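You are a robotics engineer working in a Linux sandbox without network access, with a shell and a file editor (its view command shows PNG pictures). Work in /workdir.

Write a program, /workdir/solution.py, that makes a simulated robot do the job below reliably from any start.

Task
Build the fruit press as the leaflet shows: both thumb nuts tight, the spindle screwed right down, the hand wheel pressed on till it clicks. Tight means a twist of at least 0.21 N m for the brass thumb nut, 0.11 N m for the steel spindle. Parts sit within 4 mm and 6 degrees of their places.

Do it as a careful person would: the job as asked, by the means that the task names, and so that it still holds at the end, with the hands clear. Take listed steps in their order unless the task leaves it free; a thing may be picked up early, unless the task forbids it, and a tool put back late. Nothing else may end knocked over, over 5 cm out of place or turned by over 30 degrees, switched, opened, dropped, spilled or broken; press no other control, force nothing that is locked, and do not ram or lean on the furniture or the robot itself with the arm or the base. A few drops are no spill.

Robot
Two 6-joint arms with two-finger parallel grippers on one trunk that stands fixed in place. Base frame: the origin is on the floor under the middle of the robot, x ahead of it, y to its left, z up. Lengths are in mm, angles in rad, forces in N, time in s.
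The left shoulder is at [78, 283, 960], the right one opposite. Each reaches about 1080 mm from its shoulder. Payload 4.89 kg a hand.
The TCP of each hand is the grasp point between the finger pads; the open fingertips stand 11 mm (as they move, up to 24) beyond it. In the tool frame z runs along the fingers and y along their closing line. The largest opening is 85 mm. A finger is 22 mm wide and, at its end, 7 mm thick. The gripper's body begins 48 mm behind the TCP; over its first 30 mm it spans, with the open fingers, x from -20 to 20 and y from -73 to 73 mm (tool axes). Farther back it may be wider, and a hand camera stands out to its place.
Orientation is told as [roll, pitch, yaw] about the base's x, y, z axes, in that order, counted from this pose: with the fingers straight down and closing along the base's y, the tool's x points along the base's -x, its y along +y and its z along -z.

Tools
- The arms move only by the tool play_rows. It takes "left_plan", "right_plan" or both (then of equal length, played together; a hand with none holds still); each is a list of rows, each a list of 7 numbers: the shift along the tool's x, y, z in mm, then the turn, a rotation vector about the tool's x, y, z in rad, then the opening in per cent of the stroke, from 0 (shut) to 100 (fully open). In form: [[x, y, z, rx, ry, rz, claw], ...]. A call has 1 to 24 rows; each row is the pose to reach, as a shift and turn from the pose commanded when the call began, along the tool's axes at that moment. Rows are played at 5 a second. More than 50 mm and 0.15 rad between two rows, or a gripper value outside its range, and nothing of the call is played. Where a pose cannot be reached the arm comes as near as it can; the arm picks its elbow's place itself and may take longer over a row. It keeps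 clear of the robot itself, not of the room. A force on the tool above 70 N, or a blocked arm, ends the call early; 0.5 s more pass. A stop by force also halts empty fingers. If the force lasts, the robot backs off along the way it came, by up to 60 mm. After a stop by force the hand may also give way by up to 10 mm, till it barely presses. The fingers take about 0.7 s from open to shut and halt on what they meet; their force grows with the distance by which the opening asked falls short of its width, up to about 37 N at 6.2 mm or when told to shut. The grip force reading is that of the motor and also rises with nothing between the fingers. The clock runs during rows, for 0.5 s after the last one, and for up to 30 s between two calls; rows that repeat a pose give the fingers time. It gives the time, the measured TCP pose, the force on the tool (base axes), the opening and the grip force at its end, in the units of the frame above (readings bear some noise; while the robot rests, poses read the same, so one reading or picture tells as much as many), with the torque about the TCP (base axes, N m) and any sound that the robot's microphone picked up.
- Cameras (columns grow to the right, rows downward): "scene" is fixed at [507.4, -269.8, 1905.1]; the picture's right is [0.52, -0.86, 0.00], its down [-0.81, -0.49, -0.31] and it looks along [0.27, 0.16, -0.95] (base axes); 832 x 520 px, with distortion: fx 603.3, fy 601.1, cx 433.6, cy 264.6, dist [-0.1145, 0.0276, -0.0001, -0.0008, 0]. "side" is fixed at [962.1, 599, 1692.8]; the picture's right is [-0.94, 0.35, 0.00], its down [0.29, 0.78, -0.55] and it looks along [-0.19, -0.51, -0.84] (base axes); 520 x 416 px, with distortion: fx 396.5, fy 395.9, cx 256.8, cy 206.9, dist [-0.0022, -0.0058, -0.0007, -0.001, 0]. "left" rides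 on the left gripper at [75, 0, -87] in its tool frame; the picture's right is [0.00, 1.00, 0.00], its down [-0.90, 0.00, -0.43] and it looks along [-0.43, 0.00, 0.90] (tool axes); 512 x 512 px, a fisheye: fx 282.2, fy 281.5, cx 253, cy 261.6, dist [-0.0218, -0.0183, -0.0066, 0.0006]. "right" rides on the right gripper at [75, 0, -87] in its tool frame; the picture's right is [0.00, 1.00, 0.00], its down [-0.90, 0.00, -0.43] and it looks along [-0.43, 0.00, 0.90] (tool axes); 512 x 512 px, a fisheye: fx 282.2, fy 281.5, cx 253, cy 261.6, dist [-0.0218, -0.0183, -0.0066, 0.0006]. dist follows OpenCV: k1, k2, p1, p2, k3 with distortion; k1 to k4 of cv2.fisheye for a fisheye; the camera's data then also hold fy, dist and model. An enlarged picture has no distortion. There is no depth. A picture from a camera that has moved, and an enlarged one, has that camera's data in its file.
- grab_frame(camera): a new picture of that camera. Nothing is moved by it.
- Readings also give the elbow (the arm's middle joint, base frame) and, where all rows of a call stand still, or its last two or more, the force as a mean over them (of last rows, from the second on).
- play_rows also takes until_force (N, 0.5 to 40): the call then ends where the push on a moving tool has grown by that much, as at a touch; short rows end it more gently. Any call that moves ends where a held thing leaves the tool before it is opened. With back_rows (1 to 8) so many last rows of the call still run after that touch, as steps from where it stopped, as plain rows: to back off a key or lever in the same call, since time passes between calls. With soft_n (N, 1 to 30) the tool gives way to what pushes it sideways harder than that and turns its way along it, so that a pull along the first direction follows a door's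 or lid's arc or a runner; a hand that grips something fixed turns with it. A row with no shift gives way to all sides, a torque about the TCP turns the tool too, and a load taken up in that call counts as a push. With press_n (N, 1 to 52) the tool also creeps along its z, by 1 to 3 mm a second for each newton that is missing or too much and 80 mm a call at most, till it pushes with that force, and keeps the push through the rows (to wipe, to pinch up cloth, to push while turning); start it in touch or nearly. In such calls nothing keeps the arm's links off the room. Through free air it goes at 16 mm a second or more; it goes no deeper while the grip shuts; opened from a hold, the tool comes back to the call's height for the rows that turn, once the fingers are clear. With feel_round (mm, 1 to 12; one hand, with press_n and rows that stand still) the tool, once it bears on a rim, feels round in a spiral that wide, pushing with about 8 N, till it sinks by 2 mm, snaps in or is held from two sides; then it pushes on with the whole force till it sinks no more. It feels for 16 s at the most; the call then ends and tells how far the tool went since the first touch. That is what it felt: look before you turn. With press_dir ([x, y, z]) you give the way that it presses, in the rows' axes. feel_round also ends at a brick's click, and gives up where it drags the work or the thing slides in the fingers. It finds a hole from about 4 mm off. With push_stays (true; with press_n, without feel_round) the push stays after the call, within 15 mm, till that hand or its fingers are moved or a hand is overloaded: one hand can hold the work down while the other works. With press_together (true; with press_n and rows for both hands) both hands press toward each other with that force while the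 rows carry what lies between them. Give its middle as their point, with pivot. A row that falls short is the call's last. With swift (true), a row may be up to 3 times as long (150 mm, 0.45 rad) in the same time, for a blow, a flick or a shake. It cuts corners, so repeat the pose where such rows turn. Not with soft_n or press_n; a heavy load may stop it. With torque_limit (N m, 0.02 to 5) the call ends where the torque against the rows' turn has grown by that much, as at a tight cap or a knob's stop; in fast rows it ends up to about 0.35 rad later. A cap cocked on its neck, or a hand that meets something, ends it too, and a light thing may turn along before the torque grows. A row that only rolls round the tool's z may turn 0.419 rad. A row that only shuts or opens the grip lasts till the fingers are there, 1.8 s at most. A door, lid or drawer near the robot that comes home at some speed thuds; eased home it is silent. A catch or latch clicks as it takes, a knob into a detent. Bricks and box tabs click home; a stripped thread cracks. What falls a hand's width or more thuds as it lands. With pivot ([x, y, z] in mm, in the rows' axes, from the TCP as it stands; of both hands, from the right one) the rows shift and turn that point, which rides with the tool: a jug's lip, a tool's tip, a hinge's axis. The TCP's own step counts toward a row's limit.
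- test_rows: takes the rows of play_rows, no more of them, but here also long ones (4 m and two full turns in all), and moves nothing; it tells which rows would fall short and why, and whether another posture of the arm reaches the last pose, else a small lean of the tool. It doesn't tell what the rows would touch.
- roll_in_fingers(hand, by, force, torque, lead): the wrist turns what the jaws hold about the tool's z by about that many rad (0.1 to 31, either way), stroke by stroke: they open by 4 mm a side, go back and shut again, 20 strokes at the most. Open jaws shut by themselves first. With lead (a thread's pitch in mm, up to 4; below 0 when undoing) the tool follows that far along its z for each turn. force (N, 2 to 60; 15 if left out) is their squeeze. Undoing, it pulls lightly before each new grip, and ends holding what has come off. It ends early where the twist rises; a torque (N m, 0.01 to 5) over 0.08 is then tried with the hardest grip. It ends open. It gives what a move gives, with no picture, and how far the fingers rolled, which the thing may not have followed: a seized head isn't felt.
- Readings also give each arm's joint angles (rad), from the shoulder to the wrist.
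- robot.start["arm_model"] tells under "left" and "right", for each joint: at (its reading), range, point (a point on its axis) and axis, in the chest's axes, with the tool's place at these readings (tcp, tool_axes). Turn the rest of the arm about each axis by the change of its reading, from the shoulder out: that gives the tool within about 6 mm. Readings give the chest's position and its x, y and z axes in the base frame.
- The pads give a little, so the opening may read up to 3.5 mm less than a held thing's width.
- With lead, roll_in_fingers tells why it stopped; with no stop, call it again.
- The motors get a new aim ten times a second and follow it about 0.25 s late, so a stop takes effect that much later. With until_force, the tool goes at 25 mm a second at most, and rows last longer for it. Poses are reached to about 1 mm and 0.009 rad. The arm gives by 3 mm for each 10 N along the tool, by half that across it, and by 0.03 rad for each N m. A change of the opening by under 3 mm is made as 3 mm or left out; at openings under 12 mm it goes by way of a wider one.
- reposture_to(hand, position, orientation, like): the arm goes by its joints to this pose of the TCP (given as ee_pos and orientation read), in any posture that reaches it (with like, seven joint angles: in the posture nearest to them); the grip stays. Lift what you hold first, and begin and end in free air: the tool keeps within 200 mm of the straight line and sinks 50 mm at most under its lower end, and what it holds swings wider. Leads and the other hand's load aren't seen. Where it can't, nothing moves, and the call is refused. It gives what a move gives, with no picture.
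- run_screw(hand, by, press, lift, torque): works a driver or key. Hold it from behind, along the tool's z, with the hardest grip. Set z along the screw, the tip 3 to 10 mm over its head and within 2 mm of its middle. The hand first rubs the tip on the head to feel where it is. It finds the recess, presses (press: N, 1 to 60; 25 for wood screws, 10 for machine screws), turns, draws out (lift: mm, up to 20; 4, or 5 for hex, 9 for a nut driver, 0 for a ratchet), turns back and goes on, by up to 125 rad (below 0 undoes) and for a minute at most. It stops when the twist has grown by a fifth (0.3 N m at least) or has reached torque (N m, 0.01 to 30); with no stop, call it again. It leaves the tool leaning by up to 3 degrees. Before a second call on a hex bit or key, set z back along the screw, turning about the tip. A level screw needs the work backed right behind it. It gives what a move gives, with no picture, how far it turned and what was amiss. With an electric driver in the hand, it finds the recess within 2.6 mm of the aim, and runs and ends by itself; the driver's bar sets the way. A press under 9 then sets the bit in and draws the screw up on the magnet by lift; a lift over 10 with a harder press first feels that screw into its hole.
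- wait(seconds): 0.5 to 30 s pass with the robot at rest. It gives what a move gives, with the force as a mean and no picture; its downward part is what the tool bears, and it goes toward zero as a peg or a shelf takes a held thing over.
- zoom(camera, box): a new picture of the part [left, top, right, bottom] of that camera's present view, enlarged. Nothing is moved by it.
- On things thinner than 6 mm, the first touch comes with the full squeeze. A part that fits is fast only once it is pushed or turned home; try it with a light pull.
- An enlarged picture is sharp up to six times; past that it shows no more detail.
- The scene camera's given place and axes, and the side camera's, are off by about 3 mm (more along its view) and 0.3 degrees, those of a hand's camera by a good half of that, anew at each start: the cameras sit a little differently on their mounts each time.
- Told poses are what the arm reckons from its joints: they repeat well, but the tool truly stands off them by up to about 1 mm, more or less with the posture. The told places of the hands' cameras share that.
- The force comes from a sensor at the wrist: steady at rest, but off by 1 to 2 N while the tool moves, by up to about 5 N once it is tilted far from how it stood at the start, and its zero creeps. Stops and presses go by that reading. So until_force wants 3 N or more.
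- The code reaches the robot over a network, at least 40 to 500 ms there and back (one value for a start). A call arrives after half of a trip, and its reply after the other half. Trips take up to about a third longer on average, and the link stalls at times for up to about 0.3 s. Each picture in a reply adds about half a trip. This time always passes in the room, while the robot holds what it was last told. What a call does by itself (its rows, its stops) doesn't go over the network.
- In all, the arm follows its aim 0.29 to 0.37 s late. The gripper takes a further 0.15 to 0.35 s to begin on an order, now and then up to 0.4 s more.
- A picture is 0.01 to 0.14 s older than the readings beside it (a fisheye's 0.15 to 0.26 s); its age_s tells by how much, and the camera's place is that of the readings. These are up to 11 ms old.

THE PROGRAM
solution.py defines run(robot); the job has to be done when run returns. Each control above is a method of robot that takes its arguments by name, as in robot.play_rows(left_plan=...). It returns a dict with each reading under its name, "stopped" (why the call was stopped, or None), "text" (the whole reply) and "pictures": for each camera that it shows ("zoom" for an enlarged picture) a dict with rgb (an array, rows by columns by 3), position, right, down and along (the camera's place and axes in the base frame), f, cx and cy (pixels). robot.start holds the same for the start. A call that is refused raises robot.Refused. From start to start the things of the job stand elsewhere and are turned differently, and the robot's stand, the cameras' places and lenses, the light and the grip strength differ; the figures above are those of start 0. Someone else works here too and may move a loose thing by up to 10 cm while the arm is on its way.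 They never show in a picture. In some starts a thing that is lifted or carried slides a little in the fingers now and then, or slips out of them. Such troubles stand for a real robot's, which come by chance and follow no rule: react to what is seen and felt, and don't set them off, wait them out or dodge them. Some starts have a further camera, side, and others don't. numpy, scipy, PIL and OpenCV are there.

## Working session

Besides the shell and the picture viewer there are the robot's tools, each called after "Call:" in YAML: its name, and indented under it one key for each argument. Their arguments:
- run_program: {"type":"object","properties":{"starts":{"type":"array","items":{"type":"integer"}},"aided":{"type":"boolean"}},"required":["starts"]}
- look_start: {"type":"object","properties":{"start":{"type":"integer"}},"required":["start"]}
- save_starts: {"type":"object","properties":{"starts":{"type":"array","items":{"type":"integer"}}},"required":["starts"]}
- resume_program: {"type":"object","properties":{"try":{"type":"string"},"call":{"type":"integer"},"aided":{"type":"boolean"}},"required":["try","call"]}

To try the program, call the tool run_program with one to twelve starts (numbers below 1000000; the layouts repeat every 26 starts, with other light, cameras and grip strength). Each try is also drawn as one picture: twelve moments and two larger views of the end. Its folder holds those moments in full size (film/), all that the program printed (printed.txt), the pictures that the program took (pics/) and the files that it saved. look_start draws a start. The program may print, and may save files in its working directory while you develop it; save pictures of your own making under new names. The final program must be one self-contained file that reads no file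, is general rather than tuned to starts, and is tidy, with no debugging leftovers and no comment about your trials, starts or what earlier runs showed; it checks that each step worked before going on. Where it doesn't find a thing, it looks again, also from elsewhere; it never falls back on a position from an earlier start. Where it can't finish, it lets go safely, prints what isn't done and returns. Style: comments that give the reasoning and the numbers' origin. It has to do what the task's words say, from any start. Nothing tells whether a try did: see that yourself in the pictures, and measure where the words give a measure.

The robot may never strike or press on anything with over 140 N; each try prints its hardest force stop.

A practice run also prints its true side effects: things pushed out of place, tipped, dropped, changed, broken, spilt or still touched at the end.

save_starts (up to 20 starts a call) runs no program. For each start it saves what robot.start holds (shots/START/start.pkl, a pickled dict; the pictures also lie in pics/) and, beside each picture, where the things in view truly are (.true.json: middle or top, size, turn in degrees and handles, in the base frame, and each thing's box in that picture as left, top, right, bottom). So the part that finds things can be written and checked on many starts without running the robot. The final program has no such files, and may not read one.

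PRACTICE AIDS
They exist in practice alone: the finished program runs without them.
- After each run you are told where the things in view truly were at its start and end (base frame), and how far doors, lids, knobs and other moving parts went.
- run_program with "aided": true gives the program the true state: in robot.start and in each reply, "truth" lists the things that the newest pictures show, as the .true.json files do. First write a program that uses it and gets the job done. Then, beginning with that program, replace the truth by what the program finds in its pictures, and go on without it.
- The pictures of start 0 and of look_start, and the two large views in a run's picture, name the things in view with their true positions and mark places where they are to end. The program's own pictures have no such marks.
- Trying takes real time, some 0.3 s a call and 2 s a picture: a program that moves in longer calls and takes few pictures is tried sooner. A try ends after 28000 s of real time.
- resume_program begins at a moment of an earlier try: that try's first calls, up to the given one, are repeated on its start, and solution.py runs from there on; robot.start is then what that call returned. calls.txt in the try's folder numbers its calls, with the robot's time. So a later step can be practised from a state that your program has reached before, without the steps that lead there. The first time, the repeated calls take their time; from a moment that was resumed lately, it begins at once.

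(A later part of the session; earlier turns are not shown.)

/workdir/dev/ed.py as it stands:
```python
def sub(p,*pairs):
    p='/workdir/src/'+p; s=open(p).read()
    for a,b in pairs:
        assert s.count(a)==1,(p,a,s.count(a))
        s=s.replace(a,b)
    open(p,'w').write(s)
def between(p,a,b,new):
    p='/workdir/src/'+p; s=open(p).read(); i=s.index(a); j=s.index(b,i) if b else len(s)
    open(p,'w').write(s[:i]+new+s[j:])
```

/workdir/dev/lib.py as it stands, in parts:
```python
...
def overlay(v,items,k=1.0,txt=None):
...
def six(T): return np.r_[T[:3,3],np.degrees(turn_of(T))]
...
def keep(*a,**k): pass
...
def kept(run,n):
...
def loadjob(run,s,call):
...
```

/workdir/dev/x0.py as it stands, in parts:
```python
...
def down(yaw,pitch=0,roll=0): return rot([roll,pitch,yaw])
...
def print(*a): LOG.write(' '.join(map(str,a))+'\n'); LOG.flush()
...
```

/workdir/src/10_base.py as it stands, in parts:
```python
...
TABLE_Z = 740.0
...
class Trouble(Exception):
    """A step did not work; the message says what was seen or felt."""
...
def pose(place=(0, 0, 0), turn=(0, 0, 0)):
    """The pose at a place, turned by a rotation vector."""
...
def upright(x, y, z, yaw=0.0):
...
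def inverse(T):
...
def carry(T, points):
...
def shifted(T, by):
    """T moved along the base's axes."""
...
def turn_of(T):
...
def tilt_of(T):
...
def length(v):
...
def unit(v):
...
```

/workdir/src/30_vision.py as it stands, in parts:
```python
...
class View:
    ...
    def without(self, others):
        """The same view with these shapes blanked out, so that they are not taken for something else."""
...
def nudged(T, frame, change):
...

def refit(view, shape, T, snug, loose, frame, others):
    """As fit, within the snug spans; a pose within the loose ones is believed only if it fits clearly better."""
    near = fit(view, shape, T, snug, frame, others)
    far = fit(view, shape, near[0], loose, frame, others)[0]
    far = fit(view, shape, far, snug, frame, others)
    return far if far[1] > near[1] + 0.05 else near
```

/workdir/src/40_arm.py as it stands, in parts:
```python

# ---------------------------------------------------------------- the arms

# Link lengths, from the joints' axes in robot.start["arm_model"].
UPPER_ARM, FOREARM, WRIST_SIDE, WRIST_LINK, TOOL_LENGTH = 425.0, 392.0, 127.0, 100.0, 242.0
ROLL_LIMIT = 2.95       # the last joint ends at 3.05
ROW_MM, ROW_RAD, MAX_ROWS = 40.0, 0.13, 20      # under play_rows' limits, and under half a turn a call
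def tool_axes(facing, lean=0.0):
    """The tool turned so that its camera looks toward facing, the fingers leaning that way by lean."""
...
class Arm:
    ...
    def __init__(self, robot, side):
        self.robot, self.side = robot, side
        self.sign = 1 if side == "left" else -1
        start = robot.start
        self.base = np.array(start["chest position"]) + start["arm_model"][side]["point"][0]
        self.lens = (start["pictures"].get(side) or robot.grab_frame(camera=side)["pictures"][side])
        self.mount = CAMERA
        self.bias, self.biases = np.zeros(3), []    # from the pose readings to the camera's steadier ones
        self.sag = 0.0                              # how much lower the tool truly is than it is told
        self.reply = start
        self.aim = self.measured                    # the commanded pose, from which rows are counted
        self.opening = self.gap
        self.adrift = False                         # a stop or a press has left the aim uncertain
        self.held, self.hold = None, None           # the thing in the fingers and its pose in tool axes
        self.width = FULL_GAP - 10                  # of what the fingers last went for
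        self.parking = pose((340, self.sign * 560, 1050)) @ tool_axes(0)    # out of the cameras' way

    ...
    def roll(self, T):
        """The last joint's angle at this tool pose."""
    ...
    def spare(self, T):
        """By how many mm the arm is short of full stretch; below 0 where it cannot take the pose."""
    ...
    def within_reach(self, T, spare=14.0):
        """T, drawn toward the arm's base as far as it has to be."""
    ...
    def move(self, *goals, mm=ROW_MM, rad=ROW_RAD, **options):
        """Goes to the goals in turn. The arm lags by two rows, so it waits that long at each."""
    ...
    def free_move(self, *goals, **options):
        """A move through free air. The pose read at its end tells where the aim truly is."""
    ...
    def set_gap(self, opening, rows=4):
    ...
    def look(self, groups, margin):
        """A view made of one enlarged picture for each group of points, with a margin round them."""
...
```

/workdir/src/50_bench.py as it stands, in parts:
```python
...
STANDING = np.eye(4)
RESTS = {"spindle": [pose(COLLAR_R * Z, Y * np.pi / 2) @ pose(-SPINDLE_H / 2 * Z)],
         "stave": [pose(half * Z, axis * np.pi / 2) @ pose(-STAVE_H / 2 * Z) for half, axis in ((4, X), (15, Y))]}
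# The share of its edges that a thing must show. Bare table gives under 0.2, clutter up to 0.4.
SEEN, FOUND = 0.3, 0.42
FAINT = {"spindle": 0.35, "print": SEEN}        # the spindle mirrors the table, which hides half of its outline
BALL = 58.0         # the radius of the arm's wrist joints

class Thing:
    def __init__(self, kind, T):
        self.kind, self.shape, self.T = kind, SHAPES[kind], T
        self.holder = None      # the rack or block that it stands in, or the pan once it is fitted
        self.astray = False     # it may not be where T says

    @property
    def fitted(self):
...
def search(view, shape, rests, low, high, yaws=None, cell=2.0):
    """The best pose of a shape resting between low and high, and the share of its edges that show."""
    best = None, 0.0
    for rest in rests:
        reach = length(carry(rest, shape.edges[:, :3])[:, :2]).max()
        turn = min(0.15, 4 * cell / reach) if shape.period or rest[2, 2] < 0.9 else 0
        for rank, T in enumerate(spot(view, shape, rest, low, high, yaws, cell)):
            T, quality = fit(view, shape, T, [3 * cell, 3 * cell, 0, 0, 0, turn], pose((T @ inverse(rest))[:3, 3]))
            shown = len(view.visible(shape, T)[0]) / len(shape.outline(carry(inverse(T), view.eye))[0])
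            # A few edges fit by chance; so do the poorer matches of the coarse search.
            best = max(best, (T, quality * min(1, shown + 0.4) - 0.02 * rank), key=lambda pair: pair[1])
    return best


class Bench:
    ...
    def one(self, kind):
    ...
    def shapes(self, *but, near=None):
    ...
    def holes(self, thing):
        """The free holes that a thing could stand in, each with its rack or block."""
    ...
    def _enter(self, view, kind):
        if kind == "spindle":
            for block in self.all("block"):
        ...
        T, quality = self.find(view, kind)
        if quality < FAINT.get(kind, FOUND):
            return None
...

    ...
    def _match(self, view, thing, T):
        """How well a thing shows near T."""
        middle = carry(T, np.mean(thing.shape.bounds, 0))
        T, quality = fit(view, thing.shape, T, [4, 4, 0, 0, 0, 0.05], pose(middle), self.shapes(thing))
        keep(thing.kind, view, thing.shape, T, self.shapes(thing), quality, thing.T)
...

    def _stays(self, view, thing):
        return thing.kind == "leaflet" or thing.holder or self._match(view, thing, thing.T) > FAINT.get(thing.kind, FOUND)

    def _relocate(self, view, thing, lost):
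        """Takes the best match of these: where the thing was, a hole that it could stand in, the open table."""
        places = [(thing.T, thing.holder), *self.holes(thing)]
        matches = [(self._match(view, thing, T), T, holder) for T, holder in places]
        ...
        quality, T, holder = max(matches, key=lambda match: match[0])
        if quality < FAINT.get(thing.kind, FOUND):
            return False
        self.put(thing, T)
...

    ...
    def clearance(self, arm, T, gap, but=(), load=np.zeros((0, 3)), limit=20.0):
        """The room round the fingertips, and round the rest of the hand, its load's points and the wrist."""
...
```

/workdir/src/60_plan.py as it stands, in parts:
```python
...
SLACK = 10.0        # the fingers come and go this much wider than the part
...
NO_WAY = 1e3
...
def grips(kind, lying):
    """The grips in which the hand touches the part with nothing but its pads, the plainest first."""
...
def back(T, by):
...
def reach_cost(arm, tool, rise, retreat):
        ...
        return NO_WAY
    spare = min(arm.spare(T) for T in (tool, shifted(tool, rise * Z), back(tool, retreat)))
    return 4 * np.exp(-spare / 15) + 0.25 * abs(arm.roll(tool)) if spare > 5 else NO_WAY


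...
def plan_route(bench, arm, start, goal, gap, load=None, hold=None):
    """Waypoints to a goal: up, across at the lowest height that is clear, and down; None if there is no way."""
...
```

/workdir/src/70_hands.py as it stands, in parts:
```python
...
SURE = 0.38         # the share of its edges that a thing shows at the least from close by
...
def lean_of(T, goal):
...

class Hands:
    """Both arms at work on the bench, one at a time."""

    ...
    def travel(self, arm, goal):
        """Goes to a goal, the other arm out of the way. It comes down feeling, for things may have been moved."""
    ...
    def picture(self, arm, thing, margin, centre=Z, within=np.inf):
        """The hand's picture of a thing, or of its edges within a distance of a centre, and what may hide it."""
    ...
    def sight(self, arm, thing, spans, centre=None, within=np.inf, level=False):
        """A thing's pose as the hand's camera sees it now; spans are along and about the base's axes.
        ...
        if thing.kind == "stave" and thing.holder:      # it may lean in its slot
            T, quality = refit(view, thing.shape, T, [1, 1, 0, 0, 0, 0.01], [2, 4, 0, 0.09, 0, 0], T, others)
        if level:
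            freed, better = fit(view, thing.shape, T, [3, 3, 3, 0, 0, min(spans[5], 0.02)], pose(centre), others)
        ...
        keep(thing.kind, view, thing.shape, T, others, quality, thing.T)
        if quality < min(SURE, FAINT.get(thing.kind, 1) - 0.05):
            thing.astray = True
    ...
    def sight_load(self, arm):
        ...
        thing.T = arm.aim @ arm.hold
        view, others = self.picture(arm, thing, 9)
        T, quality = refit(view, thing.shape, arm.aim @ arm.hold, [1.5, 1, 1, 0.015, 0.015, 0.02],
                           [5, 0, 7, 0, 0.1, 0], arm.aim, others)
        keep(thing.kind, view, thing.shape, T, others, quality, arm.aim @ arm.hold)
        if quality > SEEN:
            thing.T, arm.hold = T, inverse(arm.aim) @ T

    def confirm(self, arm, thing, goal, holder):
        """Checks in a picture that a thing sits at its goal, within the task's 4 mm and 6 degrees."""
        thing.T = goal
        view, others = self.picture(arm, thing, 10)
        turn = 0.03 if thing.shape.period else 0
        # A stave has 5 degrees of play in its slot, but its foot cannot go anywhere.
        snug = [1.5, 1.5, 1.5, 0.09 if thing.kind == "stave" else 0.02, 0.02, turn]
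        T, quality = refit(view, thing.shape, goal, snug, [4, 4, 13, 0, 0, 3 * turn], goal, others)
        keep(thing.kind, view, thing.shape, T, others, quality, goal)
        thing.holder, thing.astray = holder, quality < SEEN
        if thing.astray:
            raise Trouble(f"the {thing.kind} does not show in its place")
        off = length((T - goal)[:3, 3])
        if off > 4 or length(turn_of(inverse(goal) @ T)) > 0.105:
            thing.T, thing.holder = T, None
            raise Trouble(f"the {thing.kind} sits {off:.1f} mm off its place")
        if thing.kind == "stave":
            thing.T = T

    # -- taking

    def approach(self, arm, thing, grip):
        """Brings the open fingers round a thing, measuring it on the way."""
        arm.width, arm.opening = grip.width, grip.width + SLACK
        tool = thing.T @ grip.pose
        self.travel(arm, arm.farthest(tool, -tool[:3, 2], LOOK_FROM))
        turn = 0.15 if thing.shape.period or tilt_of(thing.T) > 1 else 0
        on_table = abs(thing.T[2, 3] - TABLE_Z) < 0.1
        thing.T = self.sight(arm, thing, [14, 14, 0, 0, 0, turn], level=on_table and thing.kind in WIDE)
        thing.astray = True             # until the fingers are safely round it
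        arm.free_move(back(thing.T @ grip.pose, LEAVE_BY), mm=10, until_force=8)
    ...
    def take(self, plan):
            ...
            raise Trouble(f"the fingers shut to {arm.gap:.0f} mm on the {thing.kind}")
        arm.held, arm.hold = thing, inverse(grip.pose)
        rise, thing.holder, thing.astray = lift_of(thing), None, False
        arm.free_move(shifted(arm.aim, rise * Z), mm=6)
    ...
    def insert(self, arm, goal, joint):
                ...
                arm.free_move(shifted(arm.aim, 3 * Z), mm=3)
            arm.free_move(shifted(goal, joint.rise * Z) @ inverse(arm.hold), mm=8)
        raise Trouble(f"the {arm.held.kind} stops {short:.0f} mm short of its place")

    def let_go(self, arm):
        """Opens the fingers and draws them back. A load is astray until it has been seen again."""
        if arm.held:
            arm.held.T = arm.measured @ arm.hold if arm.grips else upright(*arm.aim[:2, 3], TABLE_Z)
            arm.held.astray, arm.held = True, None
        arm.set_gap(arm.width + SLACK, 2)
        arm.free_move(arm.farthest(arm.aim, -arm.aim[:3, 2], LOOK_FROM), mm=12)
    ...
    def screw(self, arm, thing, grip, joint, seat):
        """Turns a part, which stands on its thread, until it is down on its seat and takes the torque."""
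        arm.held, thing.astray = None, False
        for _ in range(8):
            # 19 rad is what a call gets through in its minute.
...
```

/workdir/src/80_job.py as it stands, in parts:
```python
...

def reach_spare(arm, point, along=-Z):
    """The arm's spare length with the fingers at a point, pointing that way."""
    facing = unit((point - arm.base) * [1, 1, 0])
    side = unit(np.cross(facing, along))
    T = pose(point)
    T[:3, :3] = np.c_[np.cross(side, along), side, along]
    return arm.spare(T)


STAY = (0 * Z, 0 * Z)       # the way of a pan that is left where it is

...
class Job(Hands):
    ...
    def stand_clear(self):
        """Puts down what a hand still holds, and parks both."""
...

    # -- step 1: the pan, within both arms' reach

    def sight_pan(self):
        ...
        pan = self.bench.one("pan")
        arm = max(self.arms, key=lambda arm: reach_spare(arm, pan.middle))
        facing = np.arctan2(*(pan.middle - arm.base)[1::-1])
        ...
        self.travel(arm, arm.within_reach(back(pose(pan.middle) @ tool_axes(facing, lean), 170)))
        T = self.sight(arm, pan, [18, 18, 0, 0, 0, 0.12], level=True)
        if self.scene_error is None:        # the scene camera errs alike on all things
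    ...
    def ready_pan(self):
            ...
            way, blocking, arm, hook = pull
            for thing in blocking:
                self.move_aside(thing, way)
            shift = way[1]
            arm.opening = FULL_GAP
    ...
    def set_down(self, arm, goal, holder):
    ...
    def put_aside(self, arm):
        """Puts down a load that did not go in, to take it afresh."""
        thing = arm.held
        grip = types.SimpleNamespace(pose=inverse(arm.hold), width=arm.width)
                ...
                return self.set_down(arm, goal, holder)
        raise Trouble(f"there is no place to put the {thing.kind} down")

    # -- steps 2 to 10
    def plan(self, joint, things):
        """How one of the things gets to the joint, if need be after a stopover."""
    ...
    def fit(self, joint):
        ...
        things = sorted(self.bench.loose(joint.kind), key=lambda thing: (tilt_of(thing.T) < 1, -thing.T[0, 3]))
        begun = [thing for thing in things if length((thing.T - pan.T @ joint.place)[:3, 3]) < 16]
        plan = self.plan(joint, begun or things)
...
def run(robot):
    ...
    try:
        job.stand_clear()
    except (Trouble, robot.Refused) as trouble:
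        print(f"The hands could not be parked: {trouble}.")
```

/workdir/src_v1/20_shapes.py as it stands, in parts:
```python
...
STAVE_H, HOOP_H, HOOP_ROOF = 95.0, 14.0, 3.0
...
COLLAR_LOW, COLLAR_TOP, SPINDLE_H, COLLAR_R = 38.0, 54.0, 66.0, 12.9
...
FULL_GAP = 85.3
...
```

View /workdir/dbg/m.png

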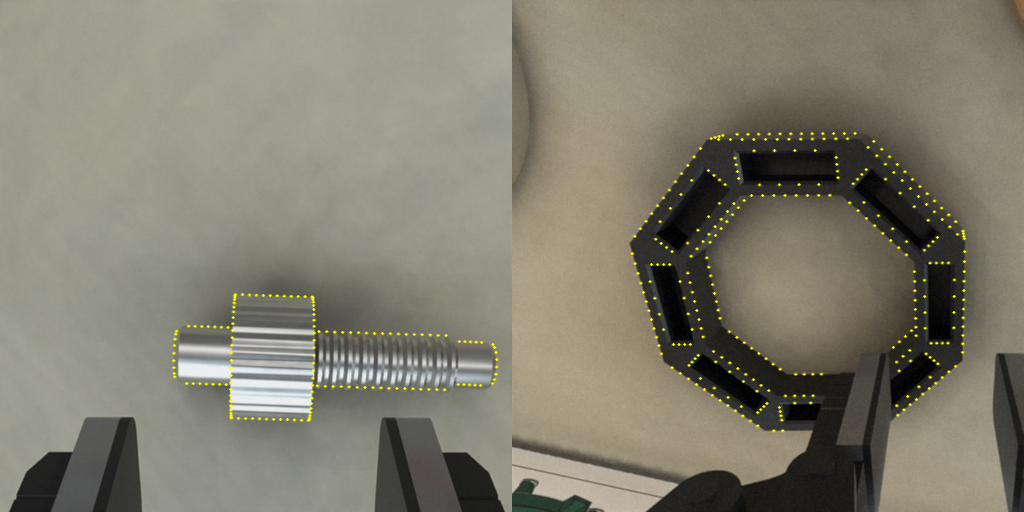

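```bash
cd /workdir; python3 - <<'E'
exec(open('/workdir/dev/lib.py').read())
print(sorted(glob.glob('runs/019_start35/bench*'))[-5:])
import shutil,os
os.makedirs('shots/35',exist_ok=True); shutil.copy('shots/9/start.pkl','shots/35/start.pkl')
job=loadjob(19,35,295); b=job.bench; arm=job.arms[1]; th=b.one('spindle')
v,sh,T,o,was=kept('019_start35',79)
g=[g for g in grips('spindle',True) if abs(g.lean+1.2566)<.01][0]
goal=pose((725.6,-334,746),np.radians([0,0,-74.8]))
for T0 in (was,T):
    th.T=T0; start=shifted(T0@g.pose,12*Z); end=shifted(goal,43*Z)@g.pose
    print(six(start),start[:3,2],arm.roll(start),arm.spare(start),six(end),end[:3,2],arm.roll(end),arm.spare(end))
    r=plan_route(b,arm,start,end,27,th,inverse(g.pose)); print(r and [six(x)[:3] for x in r])
    print([ (round(arm.spare(shifted(start,z*Z))),round(arm.roll(shifted(start,z*Z)),2)) for z in (0,50,100,150)])
v,sh,T,o,was=kept('019_start40',65)
for sp in ([5,0,7,0,.1,0],[8,0,16,0,.15,0]):
    T2,q=refit(v,sh,was,[1.5, 1, 1, 0.015, 0.015, 0.02],sp,v.tool,o); print(six(T2)-six(was),q)
v,sh,T,o,was=kept('019_start40',67)
for sp in ([5,0,7,0,.1,0],[8,0,16,0,.15,0]):
    T2,q=refit(v,sh,was,[1.5, 1, 1, 0.015, 0.015, 0.02],sp,v.tool,o); print(six(T2),six(inverse(v.tool)@T2),q)
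E
```

```text
['runs/019_start35/bench295.pkl', 'runs/019_start35/bench34.pkl', 'runs/019_start35/bench52.pkl', 'runs/019_start35/bench71.pkl', 'runs/019_start35/bench90.pkl']
[ 836.47 -387.5   780.13 -169.27   39.67   26.81] [-0.28  0.14 -0.95] -2.847143149236874 74.45358745327121 [ 729.59 -348.7   838.95  -69.09  -90.36  -50.19] [-0.25  0.92 -0.31] 0.39337831113834903 129.20906892261428
[array([ 836.47, -387.5 ,  904.95]), array([ 729.59, -348.7 ,  904.95]), array([ 729.59, -348.7 ,  838.95])]
[(74, np.float64(-2.85)), (67, np.float64(-2.85)), (57, np.float64(-2.85)), (44, np.float64(-2.85))]
[ 831.23 -392.47  780.13 -172.99   27.09   27.4 ] [-0.29  0.09 -0.95] -2.9844756213234205 -100.0 [ 729.59 -348.7   838.95  -69.09  -90.36  -50.19] [-0.25  0.92 -0.31] 0.39337831113834903 129.20906892261428
None
[(-100, np.float64(-2.98)), (-100, np.float64(-2.98)), (-100, np.float64(-2.98)), (-100, np.float64(-2.98))]
[ 0.54  5.25 -5.76  1.88  1.71 -0.64] 0.5781371966717368
[  0.01  -5.45 -15.97  -5.21  -5.15  -0.51] 0.5909865680178671
[792.5   -0.77 950.6   -0.19   0.06 -91.83] [   1.75   -0.26   37.41    0.09 -177.72   -0.08] 0.7299427535115758
[792.44  -1.95 949.35  -0.42  -0.15 -91.83] [   0.63   -0.28   38.71    0.09 -177.99   -0.09] 0.7320386926289381
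```

```bash
cd /workdir; python3 - <<'E'
exec(open('/workdir/dev/lib.py').read())
v,sh,T,o,was=kept('019_start40',65)
best=None
for dz in (0,4,8,12,16):
  for p in (0,-.06,.06):
    T0=shifted(nudged(was,v.tool,np.r_[0,0,0,0,p,0]),-dz*Z); t=time.time()
    T2,q=fit(v,sh,T0,[1.5,1,2.5,.015,.035,.02],v.tool,o); print(dz,p,np.r_[(T2-was)[:3,3],np.degrees(turn_of(T2@inverse(was)))],round(q,2),round(time.time()-t,2))
    if best is None or q>best[1]: best=T2,q
cv2.imwrite('dbg/m.png',overlay(v,[(sh,best[0])],1.6))
E
```

```text
0 0 [ 0.16  0.9  -1.48  0.34 -0.03 -0.86] 0.35 0.04
0 -0.06 [ 0.67 -2.36 -2.45 -4.71  0.06  0.63] 0.48 0.02
0 0.06 [ 1.08  3.1  -2.01  4.58 -0.32 -0.78] 0.42 0.03
4 0 [-0.59 -1.79 -6.37 -1.62  0.16 -0.06] 0.52 0.03
4 -0.06 [-0.42 -2.   -5.42 -3.84  0.21  0.  ] 0.52 0.03
4 0.06 [ 0.66  3.63 -6.29  4.31 -0.27 -0.56] 0.48 0.03
8 0 [ -0.22  -0.68 -11.62  -0.65   0.07   0.04] 0.79 0.03
8 -0.06 [ -0.18  -0.93 -10.96  -2.93   0.14   0.03] 0.79 0.03
8 0.06 [  0.03   1.6  -10.06   2.32  -0.09  -0.17] 0.6 0.03
12 0 [ -0.22  -0.79 -12.56  -0.5    0.06   0.05] 0.86 0.04
12 -0.06 [ -0.2   -0.95 -11.91  -2.51   0.14   0.03] 0.81 0.03
12 0.06 [ -0.24  -0.66 -12.69   1.08   0.01   0.05] 0.8 0.03
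16 0 [ -0.23  -0.84 -13.36  -0.5    0.07   0.05] 0.83 0.03
16 -0.06 [ -0.22  -0.94 -13.02  -2.06   0.12   0.01] 0.75 0.03
16 0.06 [ -0.16  -0.48 -14.36   1.77  -0.03   0.12] 0.73 0.03
```

View /workdir/dbg/m.png

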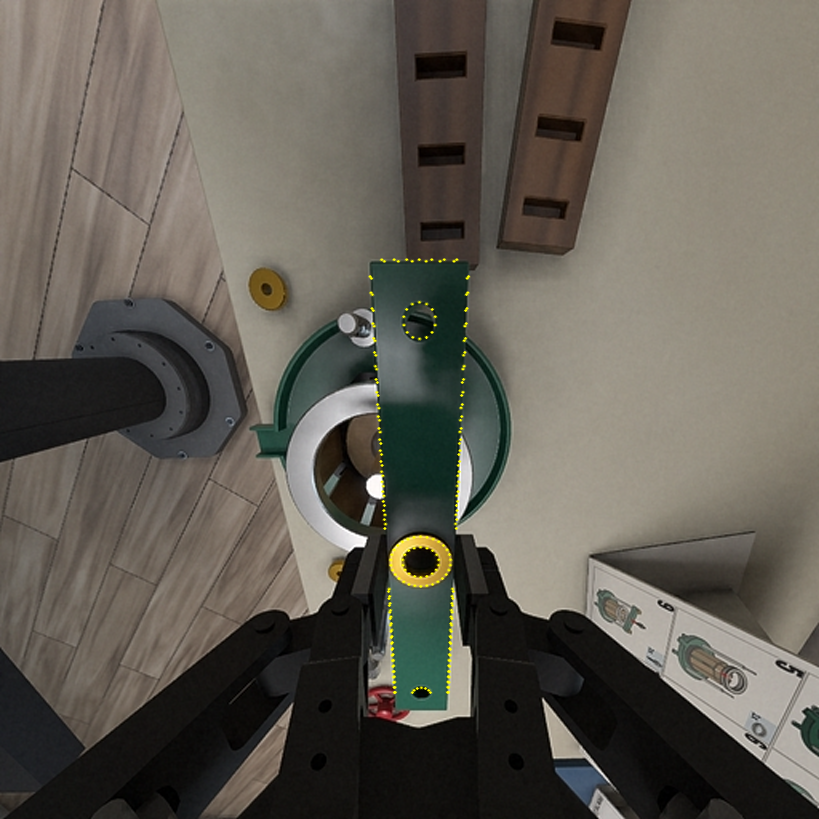

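```bash
cd /workdir; python3 - <<'E'
exec(open('dev/ed.py').read())
between('30_vision.py','\n\n\ndef refit(',None,'''

def refit(view, shape, T, spans, frame, others, rivals):
    """As fit. A fit that starts from one of the rival poses is believed only if it is clearly better."""
    near = fit(view, shape, T, spans, frame, others)
    far = max((fit(view, shape, rival, spans, frame, others) for rival in rivals), key=lambda pair: pair[1])
    for _ in range(2):      # a fit keeps somewhat near its start
        far = fit(view, shape, far[0], spans, frame, others)
    return far if far[1] > near[1] + 0.05 else near
''')
sub('40_arm.py',('\n# ---------------------------------------------------------------- the arms','\n\n# ---------------------------------------------------------------- the arms'),
('ROLL_LIMIT = 2.95       #','ROLL_LIMIT = 3.0        #'))
sub('50_bench.py',('''RESTS = {"spindle": [pose(COLLAR_R * Z, Y * np.pi / 2) @ pose(-SPINDLE_H / 2 * Z)],
         "stave": [pose(half * Z, axis * np.pi / 2) @ pose(-STAVE_H / 2 * Z) for half, axis in ((4, X), (15, Y))]}
# The share of its edges that a thing must show. Bare table gives under 0.2, clutter up to 0.4.
SEEN, FOUND = 0.3, 0.42
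FAINT = {"spindle": 0.35, "print": SEEN}        # the spindle mirrors the table, which hides half of its outline
''','''# The spindle lies level on its collar, or tipped by 13 degrees on the collar's edge and its tip.
RESTS = {"spindle": [pose((-SPINDLE_H / 2, 0, COLLAR_R), Y * np.pi / 2), pose((-32, 0, 4.1), Y * np.radians(77))],
         "stave": [pose((0, STAVE_H / 2, 4), X * np.pi / 2), pose((-STAVE_H / 2, 0, 15), Y * np.pi / 2), STANDING]}
# The share of its edges that a thing must show. Bare table gives under 0.2, clutter up to 0.4.
SEEN, FOUND = 0.3, 0.43
'''),
('''        self.astray = False     # it may not be where T says
''','''        self.astray = False     # it may not be where T says
        self.trip = []          # the pose and holder that it was last taken from, and those that it was meant for
'''),
('if quality < FAINT.get(kind, FOUND):','if quality < (SEEN if kind == "print" else FOUND):'),
('[4, 4, 0, 0, 0, 0.05], pose(middle)','[6, 6, 0, 0, 0, 0.05], pose(middle)'),
('self._match(view, thing, thing.T) > FAINT.get(thing.kind, FOUND)','self._match(view, thing, thing.T) > FOUND'),
('''where the thing was, a hole that it could stand in, the open table."""
        places = [(thing.T, thing.holder), *self.holes(thing)]''','''where it was or was bound for, a hole to stand in, the open table."""
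        places = [(thing.T, thing.holder), *thing.trip[1:], *self.holes(thing)]'''),
('if quality < FAINT.get(thing.kind, FOUND):\n            return False','if quality < FOUND:\n            return False'))
sub('60_plan.py',('''    spare = min(arm.spare(T) for T in (tool, shifted(tool, rise * Z), back(tool, retreat)))
''','''    if abs(arm.roll(tool)) > ROLL_LIMIT - 0.2:          # a closer look may ask for another turn
        return NO_WAY
    spare = min(arm.spare(T) for T in (tool, shifted(tool, rise * Z), back(tool, retreat)))
'''))
sub('70_hands.py',
('''            T, quality = refit(view, thing.shape, T, [1, 1, 0, 0, 0, 0.01], [2, 4, 0, 0.09, 0, 0], T, others)
''','''            leaning = [T @ pose(-lean * 45 * Y, -lean * X) for lean in (-0.08, -0.04, 0.04, 0.08)]
            T, quality = refit(view, thing.shape, T, [1, 1.5, 0, 0.015, 0, 0.01], T, others, leaning)
'''),
('if quality < min(SURE, FAINT.get(thing.kind, 1) - 0.05):','if quality < SURE:'),
('''        view, others = self.picture(arm, thing, 9)
        T, quality = refit(view, thing.shape, arm.aim @ arm.hold, [1.5, 1, 1, 0.015, 0.015, 0.02],
                           [5, 0, 7, 0, 0.1, 0], arm.aim, others)
        keep(thing.kind, view, thing.shape, T, others, quality, arm.aim @ arm.hold)
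        if quality > SEEN:
            thing.T, arm.hold = T, inverse(arm.aim) @ T
''','''        view, others = self.picture(arm, thing, 9)
        slides = [(drop, turn) for drop in range(-6, 19, 3) for turn in (-0.05, 0, 0.05)]
        slides += [(0, turn) for turn in np.arange(-0.24, 0.25, 0.04)]
        rivals = [shifted(arm.aim @ pose(turn=turn * Y) @ arm.hold, -drop * Z) for drop, turn in slides]
        T, quality = refit(view, thing.shape, arm.aim @ arm.hold, [1.5, 1, 1.5, 0.015, 0.02, 0.02], arm.aim, others, rivals)
        keep(thing.kind, view, thing.shape, T, others, quality, arm.aim @ arm.hold)
        if quality > SEEN:
            arm.slid += length((T - arm.aim @ arm.hold)[:3, 3])
            thing.T, arm.hold = T, inverse(arm.aim) @ T

    def hover(self, thing, distance):
        """Brings the nearer hand over a thing, at least that far off, to look at it; gives its arm."""
        arm = max(self.arms, key=lambda arm: reach_spare(arm, thing.middle))
        facing = np.arctan2(*(thing.middle - arm.base)[1::-1])
        lean = np.clip((40 - reach_spare(arm, thing.middle + distance * Z)) / 400, 0, 0.6)
        arm.opening = FULL_GAP
        for extra in range(0, 200, 20):
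            tool = arm.within_reach(back(pose(thing.middle) @ tool_axes(facing, lean), distance + extra))
            if min(self.bench.clearance(arm, tool, FULL_GAP)) > 12:
                break
        self.travel(arm, tool)
        return arm

    def inspect(self, thing):
        """Finds a lying part afresh from above: from afar, or from along it, its direction is easily mistaken."""
        if tilt_of(thing.T) > 1:
            arm, middle = self.hover(thing, 120), thing.middle[:2]
            view = arm.look([carry(thing.T, thing.shape.hull)], 35)
            view = view.without(self.bench.shapes(thing) + view.blockers)
            T, quality = search(view, thing.shape, RESTS[thing.kind], middle - 40, middle + 40, cell=1.0)
            keep(thing.kind, view, thing.shape, thing.T if T is None else T, [], quality, thing.T)
            if quality < FOUND:
                thing.astray = True
                raise Trouble(f"the {thing.kind} does not lie where it seemed to")
            thing.T = T
'''),
('''        T, quality = refit(view, thing.shape, goal, snug, [4, 4, 13, 0, 0, 3 * turn], goal, others)
''','''        rival = fit(view, thing.shape, goal, [4, 4, 13, 0, 0, 3 * turn], goal, others)[0]
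        T, quality = refit(view, thing.shape, goal, snug, goal, others, [rival])
'''),
('''        thing.astray = True             # until''','''        if arm.spare(thing.T @ grip.pose) < 1:
            raise Trouble(f"the {thing.kind} is not within this reach after all")
        thing.astray = True             # until'''),
('''        arm.held, arm.hold = thing, inverse(grip.pose)
''','''        arm.held, arm.hold, arm.slid = thing, inverse(grip.pose), 0.0
        thing.trip = [(thing.T, thing.holder), (plan.goal, None)]
'''),
('''            arm.free_move(shifted(goal, joint.rise * Z) @ inverse(arm.hold), mm=8)
''','''            arm.free_move(shifted(goal, joint.rise * Z) @ inverse(arm.hold), mm=8)
            if arm.slid > 6:        # what hangs by the fingertips would be knocked out of them
                break
'''),
('''            arm.held.T = arm.measured @ arm.hold if arm.grips else upright(*arm.aim[:2, 3], TABLE_Z)
            arm.held.astray, arm.held = True, None
''','''            thing, arm.held = arm.held, None
            thing.T, thing.holder = (arm.measured @ arm.hold, None) if arm.grips else thing.trip[0]
            thing.astray = True
'''),
('''        arm.held, thing.astray = None, False
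        for _ in range(8):''','''        arm.held, thing.astray, tool = None, False, thing.T @ grip.pose
        if lean_of(arm.aim, tool) > 0.02 or length((arm.aim - tool)[:3, 3]) > 1.5:
            arm.set_gap(arm.width + SLACK, 2)       # it has slid: the tool must turn about the part's own axis
            arm.free_move(tool, mm=2)
        for _ in range(8):'''),
('''class Hands:''','''def reach_spare(arm, point, along=-Z):
    """The arm's spare length with the fingers at a point, pointing that way."""
    facing = unit((point - arm.base) * [1, 1, 0])
    side = unit(np.cross(facing, along))
    T = pose(point)
    T[:3, :3] = np.c_[np.cross(side, along), side, along]
    return arm.spare(T)


class Hands:'''))
sub('40_arm.py',('''        self.width = FULL_GAP - 10 ''','''        self.slid = 0.0                             # how far it has slid there
        self.width = FULL_GAP - 10 '''))
between('80_job.py','def reach_spare(','STAY = ','')
between('80_job.py','''        arm = max(self.arms, key=lambda arm: reach_spare(arm, pan.middle))''','        T = self.sight(arm, pan, [18','        arm = self.hover(pan, 170)\n')
sub('80_job.py',('''            for thing in blocking:
''','''            for thing in blocking:
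                self.inspect(thing)
'''),
('''        begun = [thing''','''        self.inspect(things[0])
        begun = [thing'''),
('''take it afresh."""
        thing = arm.held''','''take it afresh: on a free place, or where it came from."""
        thing = arm.held'''),
('''        raise Trouble(f"there is no place to put the {thing.kind} down")
''','''        start, holder = thing.trip[0]
        self.set_down(arm, start, holder)
'''),
('''    try:
        job.stand_clear()
    except (Trouble, robot.Refused) as trouble:
        print(f"The hands could not be parked: {trouble}.")''','''    job.withdraw()'''),
('''    # -- step 1: the pan''','''    def withdraw(self):
        """Ends with empty hands, clear of everything. If there is no better way, a load goes straight down."""
        for attempt in range(4):
            try:
                for arm in self.arms:
                    if attempt > 1 and arm.held:
                        arm.move(shifted(arm.aim, (TABLE_Z + 10 - arm.aim[2, 3]) * Z), mm=5, until_force=6)
                        self.let_go(arm)
                return self.stand_clear()
            except (Trouble, self.robot.Refused) as trouble:
                print(f"The hands are not yet clear: {trouble}.")

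    # -- step 1: the pan'''))
E
grep -n "FAINT" src/*.py; python3 - <<'E'
exec(open('/workdir/dev/lib.py').read())
ims=[]
for run,n in (('019_start35',71),('019_start35',79),('019_start32',75),('019_start33',75),('019_start34',73),('019_start45',75),('018_start15',10)):
    v,sh,T,o,was=kept(run,n); c=carry(T,40*Z); t=time.time()
    out=[]
    for r in RESTS['spindle']:
        T2,q=search(v.without(v.blockers),sh,[r],c[:2]-40,c[:2]+40,None,1.0); out.append((q,T2))
    print(run,[(round(q,2),carry(T2,33*Z).round(1)) for q,T2 in out],time.time()-t)
    ims.append(cv2.resize(overlay(v,[(sh,max(out,key=lambda p:p[0])[1])]),(320,320)))
ims.append(ims[0]*0)
cv2.imwrite('dbg/m.png',np.vstack([np.hstack(ims[:4]),np.hstack(ims[4:])]))
E
```

```text
019_start35 [(0.58, array([ 820.9, -384.3,  752.9])), (0.34, array([ 820.1, -383.9,  751.5]))] 1.1043133735656738
019_start35 [(0.3, array([ 814. , -391.5,  752.9])), (0.67, array([ 820.7, -386.1,  751.5]))] 1.0649933815002441
019_start32 [(0.33, array([ 777.8, -476.1,  752.9])), (0.5, array([ 778.2, -476.1,  751.5]))] 1.2050690650939941
019_start33 [(0.61, array([ 833. , -446.9,  752.9])), (0.38, array([ 833.9, -445.3,  751.5]))] 1.1322834491729736
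019_start34 [(0.54, array([ 778.2, -309.3,  752.9])), (0.41, array([ 779.8, -307.8,  751.5]))] 1.0950696468353271
019_start45 [(0.72, array([ 756.7, -447.3,  752.9])), (0.37, array([ 749.5, -447.8,  751.5]))] 1.3978602886199951
018_start15 [(0.54, array([ 792.7, -158.9,  752.9])), (0.48, array([ 795.5, -158.6,  751.5]))] 1.592799186706543
```

View /workdir/dbg/m.png

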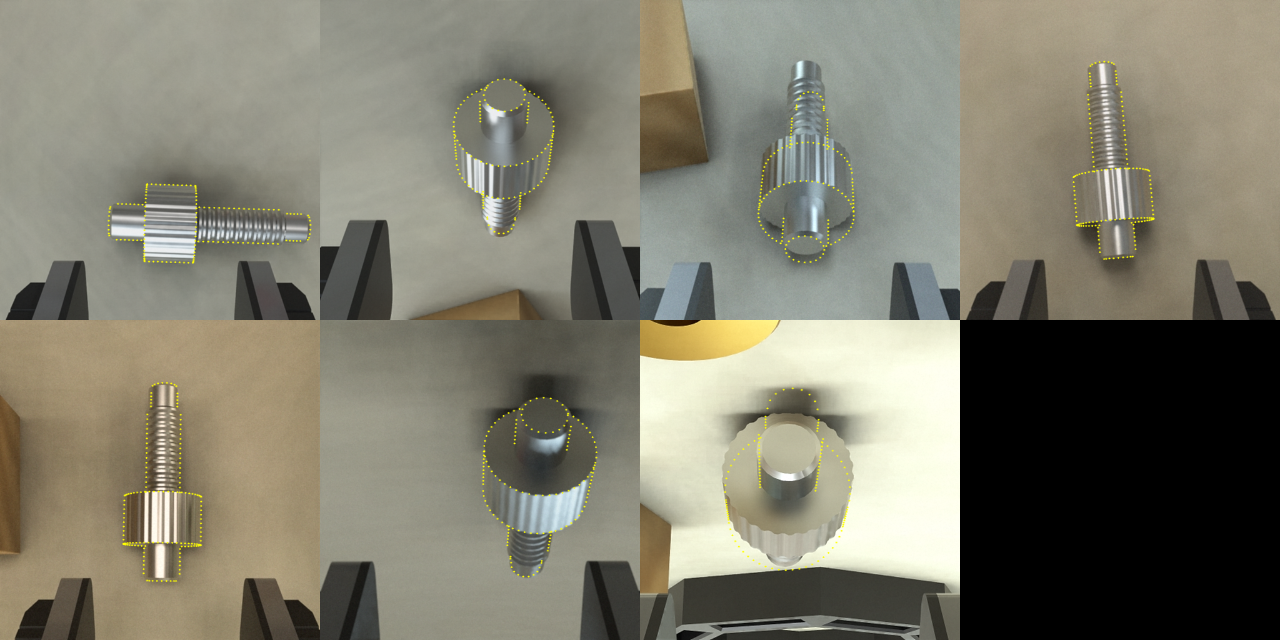

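```bash
cd /workdir; python3 - <<'E'
exec(open('dev/ed.py').read())
sub('70_hands.py',('''            T, quality = search(view, thing.shape, RESTS[thing.kind], middle - 40, middle + 40, cell=1.0)
            keep(thing.kind, view, thing.shape, thing.T if T is None else T, [], quality, thing.T)
''','''            T, quality = best_of([fit(view, thing.shape, thing.T, [14, 14, 0, 0, 0, 0.2], pose(thing.middle)),
                                  search(view, thing.shape, RESTS[thing.kind], middle - 40, middle + 40, cell=1.0)])
            keep(thing.kind, view, thing.shape, T, [], quality, thing.T)
'''))
sub('30_vision.py',('''    far = max((fit(view, shape, rival, spans, frame, others) for rival in rivals), key=lambda pair: pair[1])
''','''    far = best_of(fit(view, shape, rival, spans, frame, others) for rival in rivals)
'''),('''def refit(''','''def best_of(fits):
    return max(fits, key=lambda pair: pair[1])


def refit('''))
sub('50_bench.py',('best = max(best, (T, quality * min(1, shown + 0.4) - 0.02 * rank), key=lambda pair: pair[1])','best = best_of([best, (T, quality * min(1, shown + 0.4) - 0.02 * rank)])'))
E
python3 - <<'E'
exec(open('/workdir/dev/lib.py').read())
# regression of sight_load's new refit on earlier pictures
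import re
for run in ('019_start40','019_start45','019_start33'):
    L=open(f'runs/{run}/log.txt').read().split('\n')
    for a,b in zip(L,L[1:]):
        if 'gripped' in a and ' see ' in b:
            n=int(b.split()[2]); v,sh,T,o,was=kept(run,n); hold=inverse(v.tool)@was; t=time.time()
            slides = [(drop, turn) for drop in range(-6, 19, 3) for turn in (-0.05, 0, 0.05)]+[(0, turn) for turn in np.arange(-0.24, 0.25, 0.04)]
            rivals = [shifted(v.tool @ pose(turn=turn * Y) @ hold, -drop * Z) for drop, turn in slides]
            T2,q=refit(v,sh,was,[1.5, 1, 1.5, 0.015, 0.02, 0.02],v.tool,o,rivals)
            d=np.r_[(T2-T)[:3,3],np.degrees(turn_of(T2@inverse(T)))]
            if np.abs(d).max()>.6: print(run,n,b.split()[3:5],round(q,2),d.round(1),round(time.time()-t,1))
E
python3 dev/build.py dbg.py; python3 -m pyflakes solution.py 2>/dev/null | head
```

```text
019_start40 28 ['stave', '0.79'] 0.88 [-4.7  0.2 -0.6  0.2  2.7  0. ] 2.9
019_start40 65 ['bar', '0.58'] 0.86 [-0.8 -6.1 -6.9 -2.7  0.2  0.7] 1.2
019_start45 23 ['stave', '0.83'] 0.92 [ 0.2 -0.  -0.7  0.1  2.3 -0.2] 2.9
```

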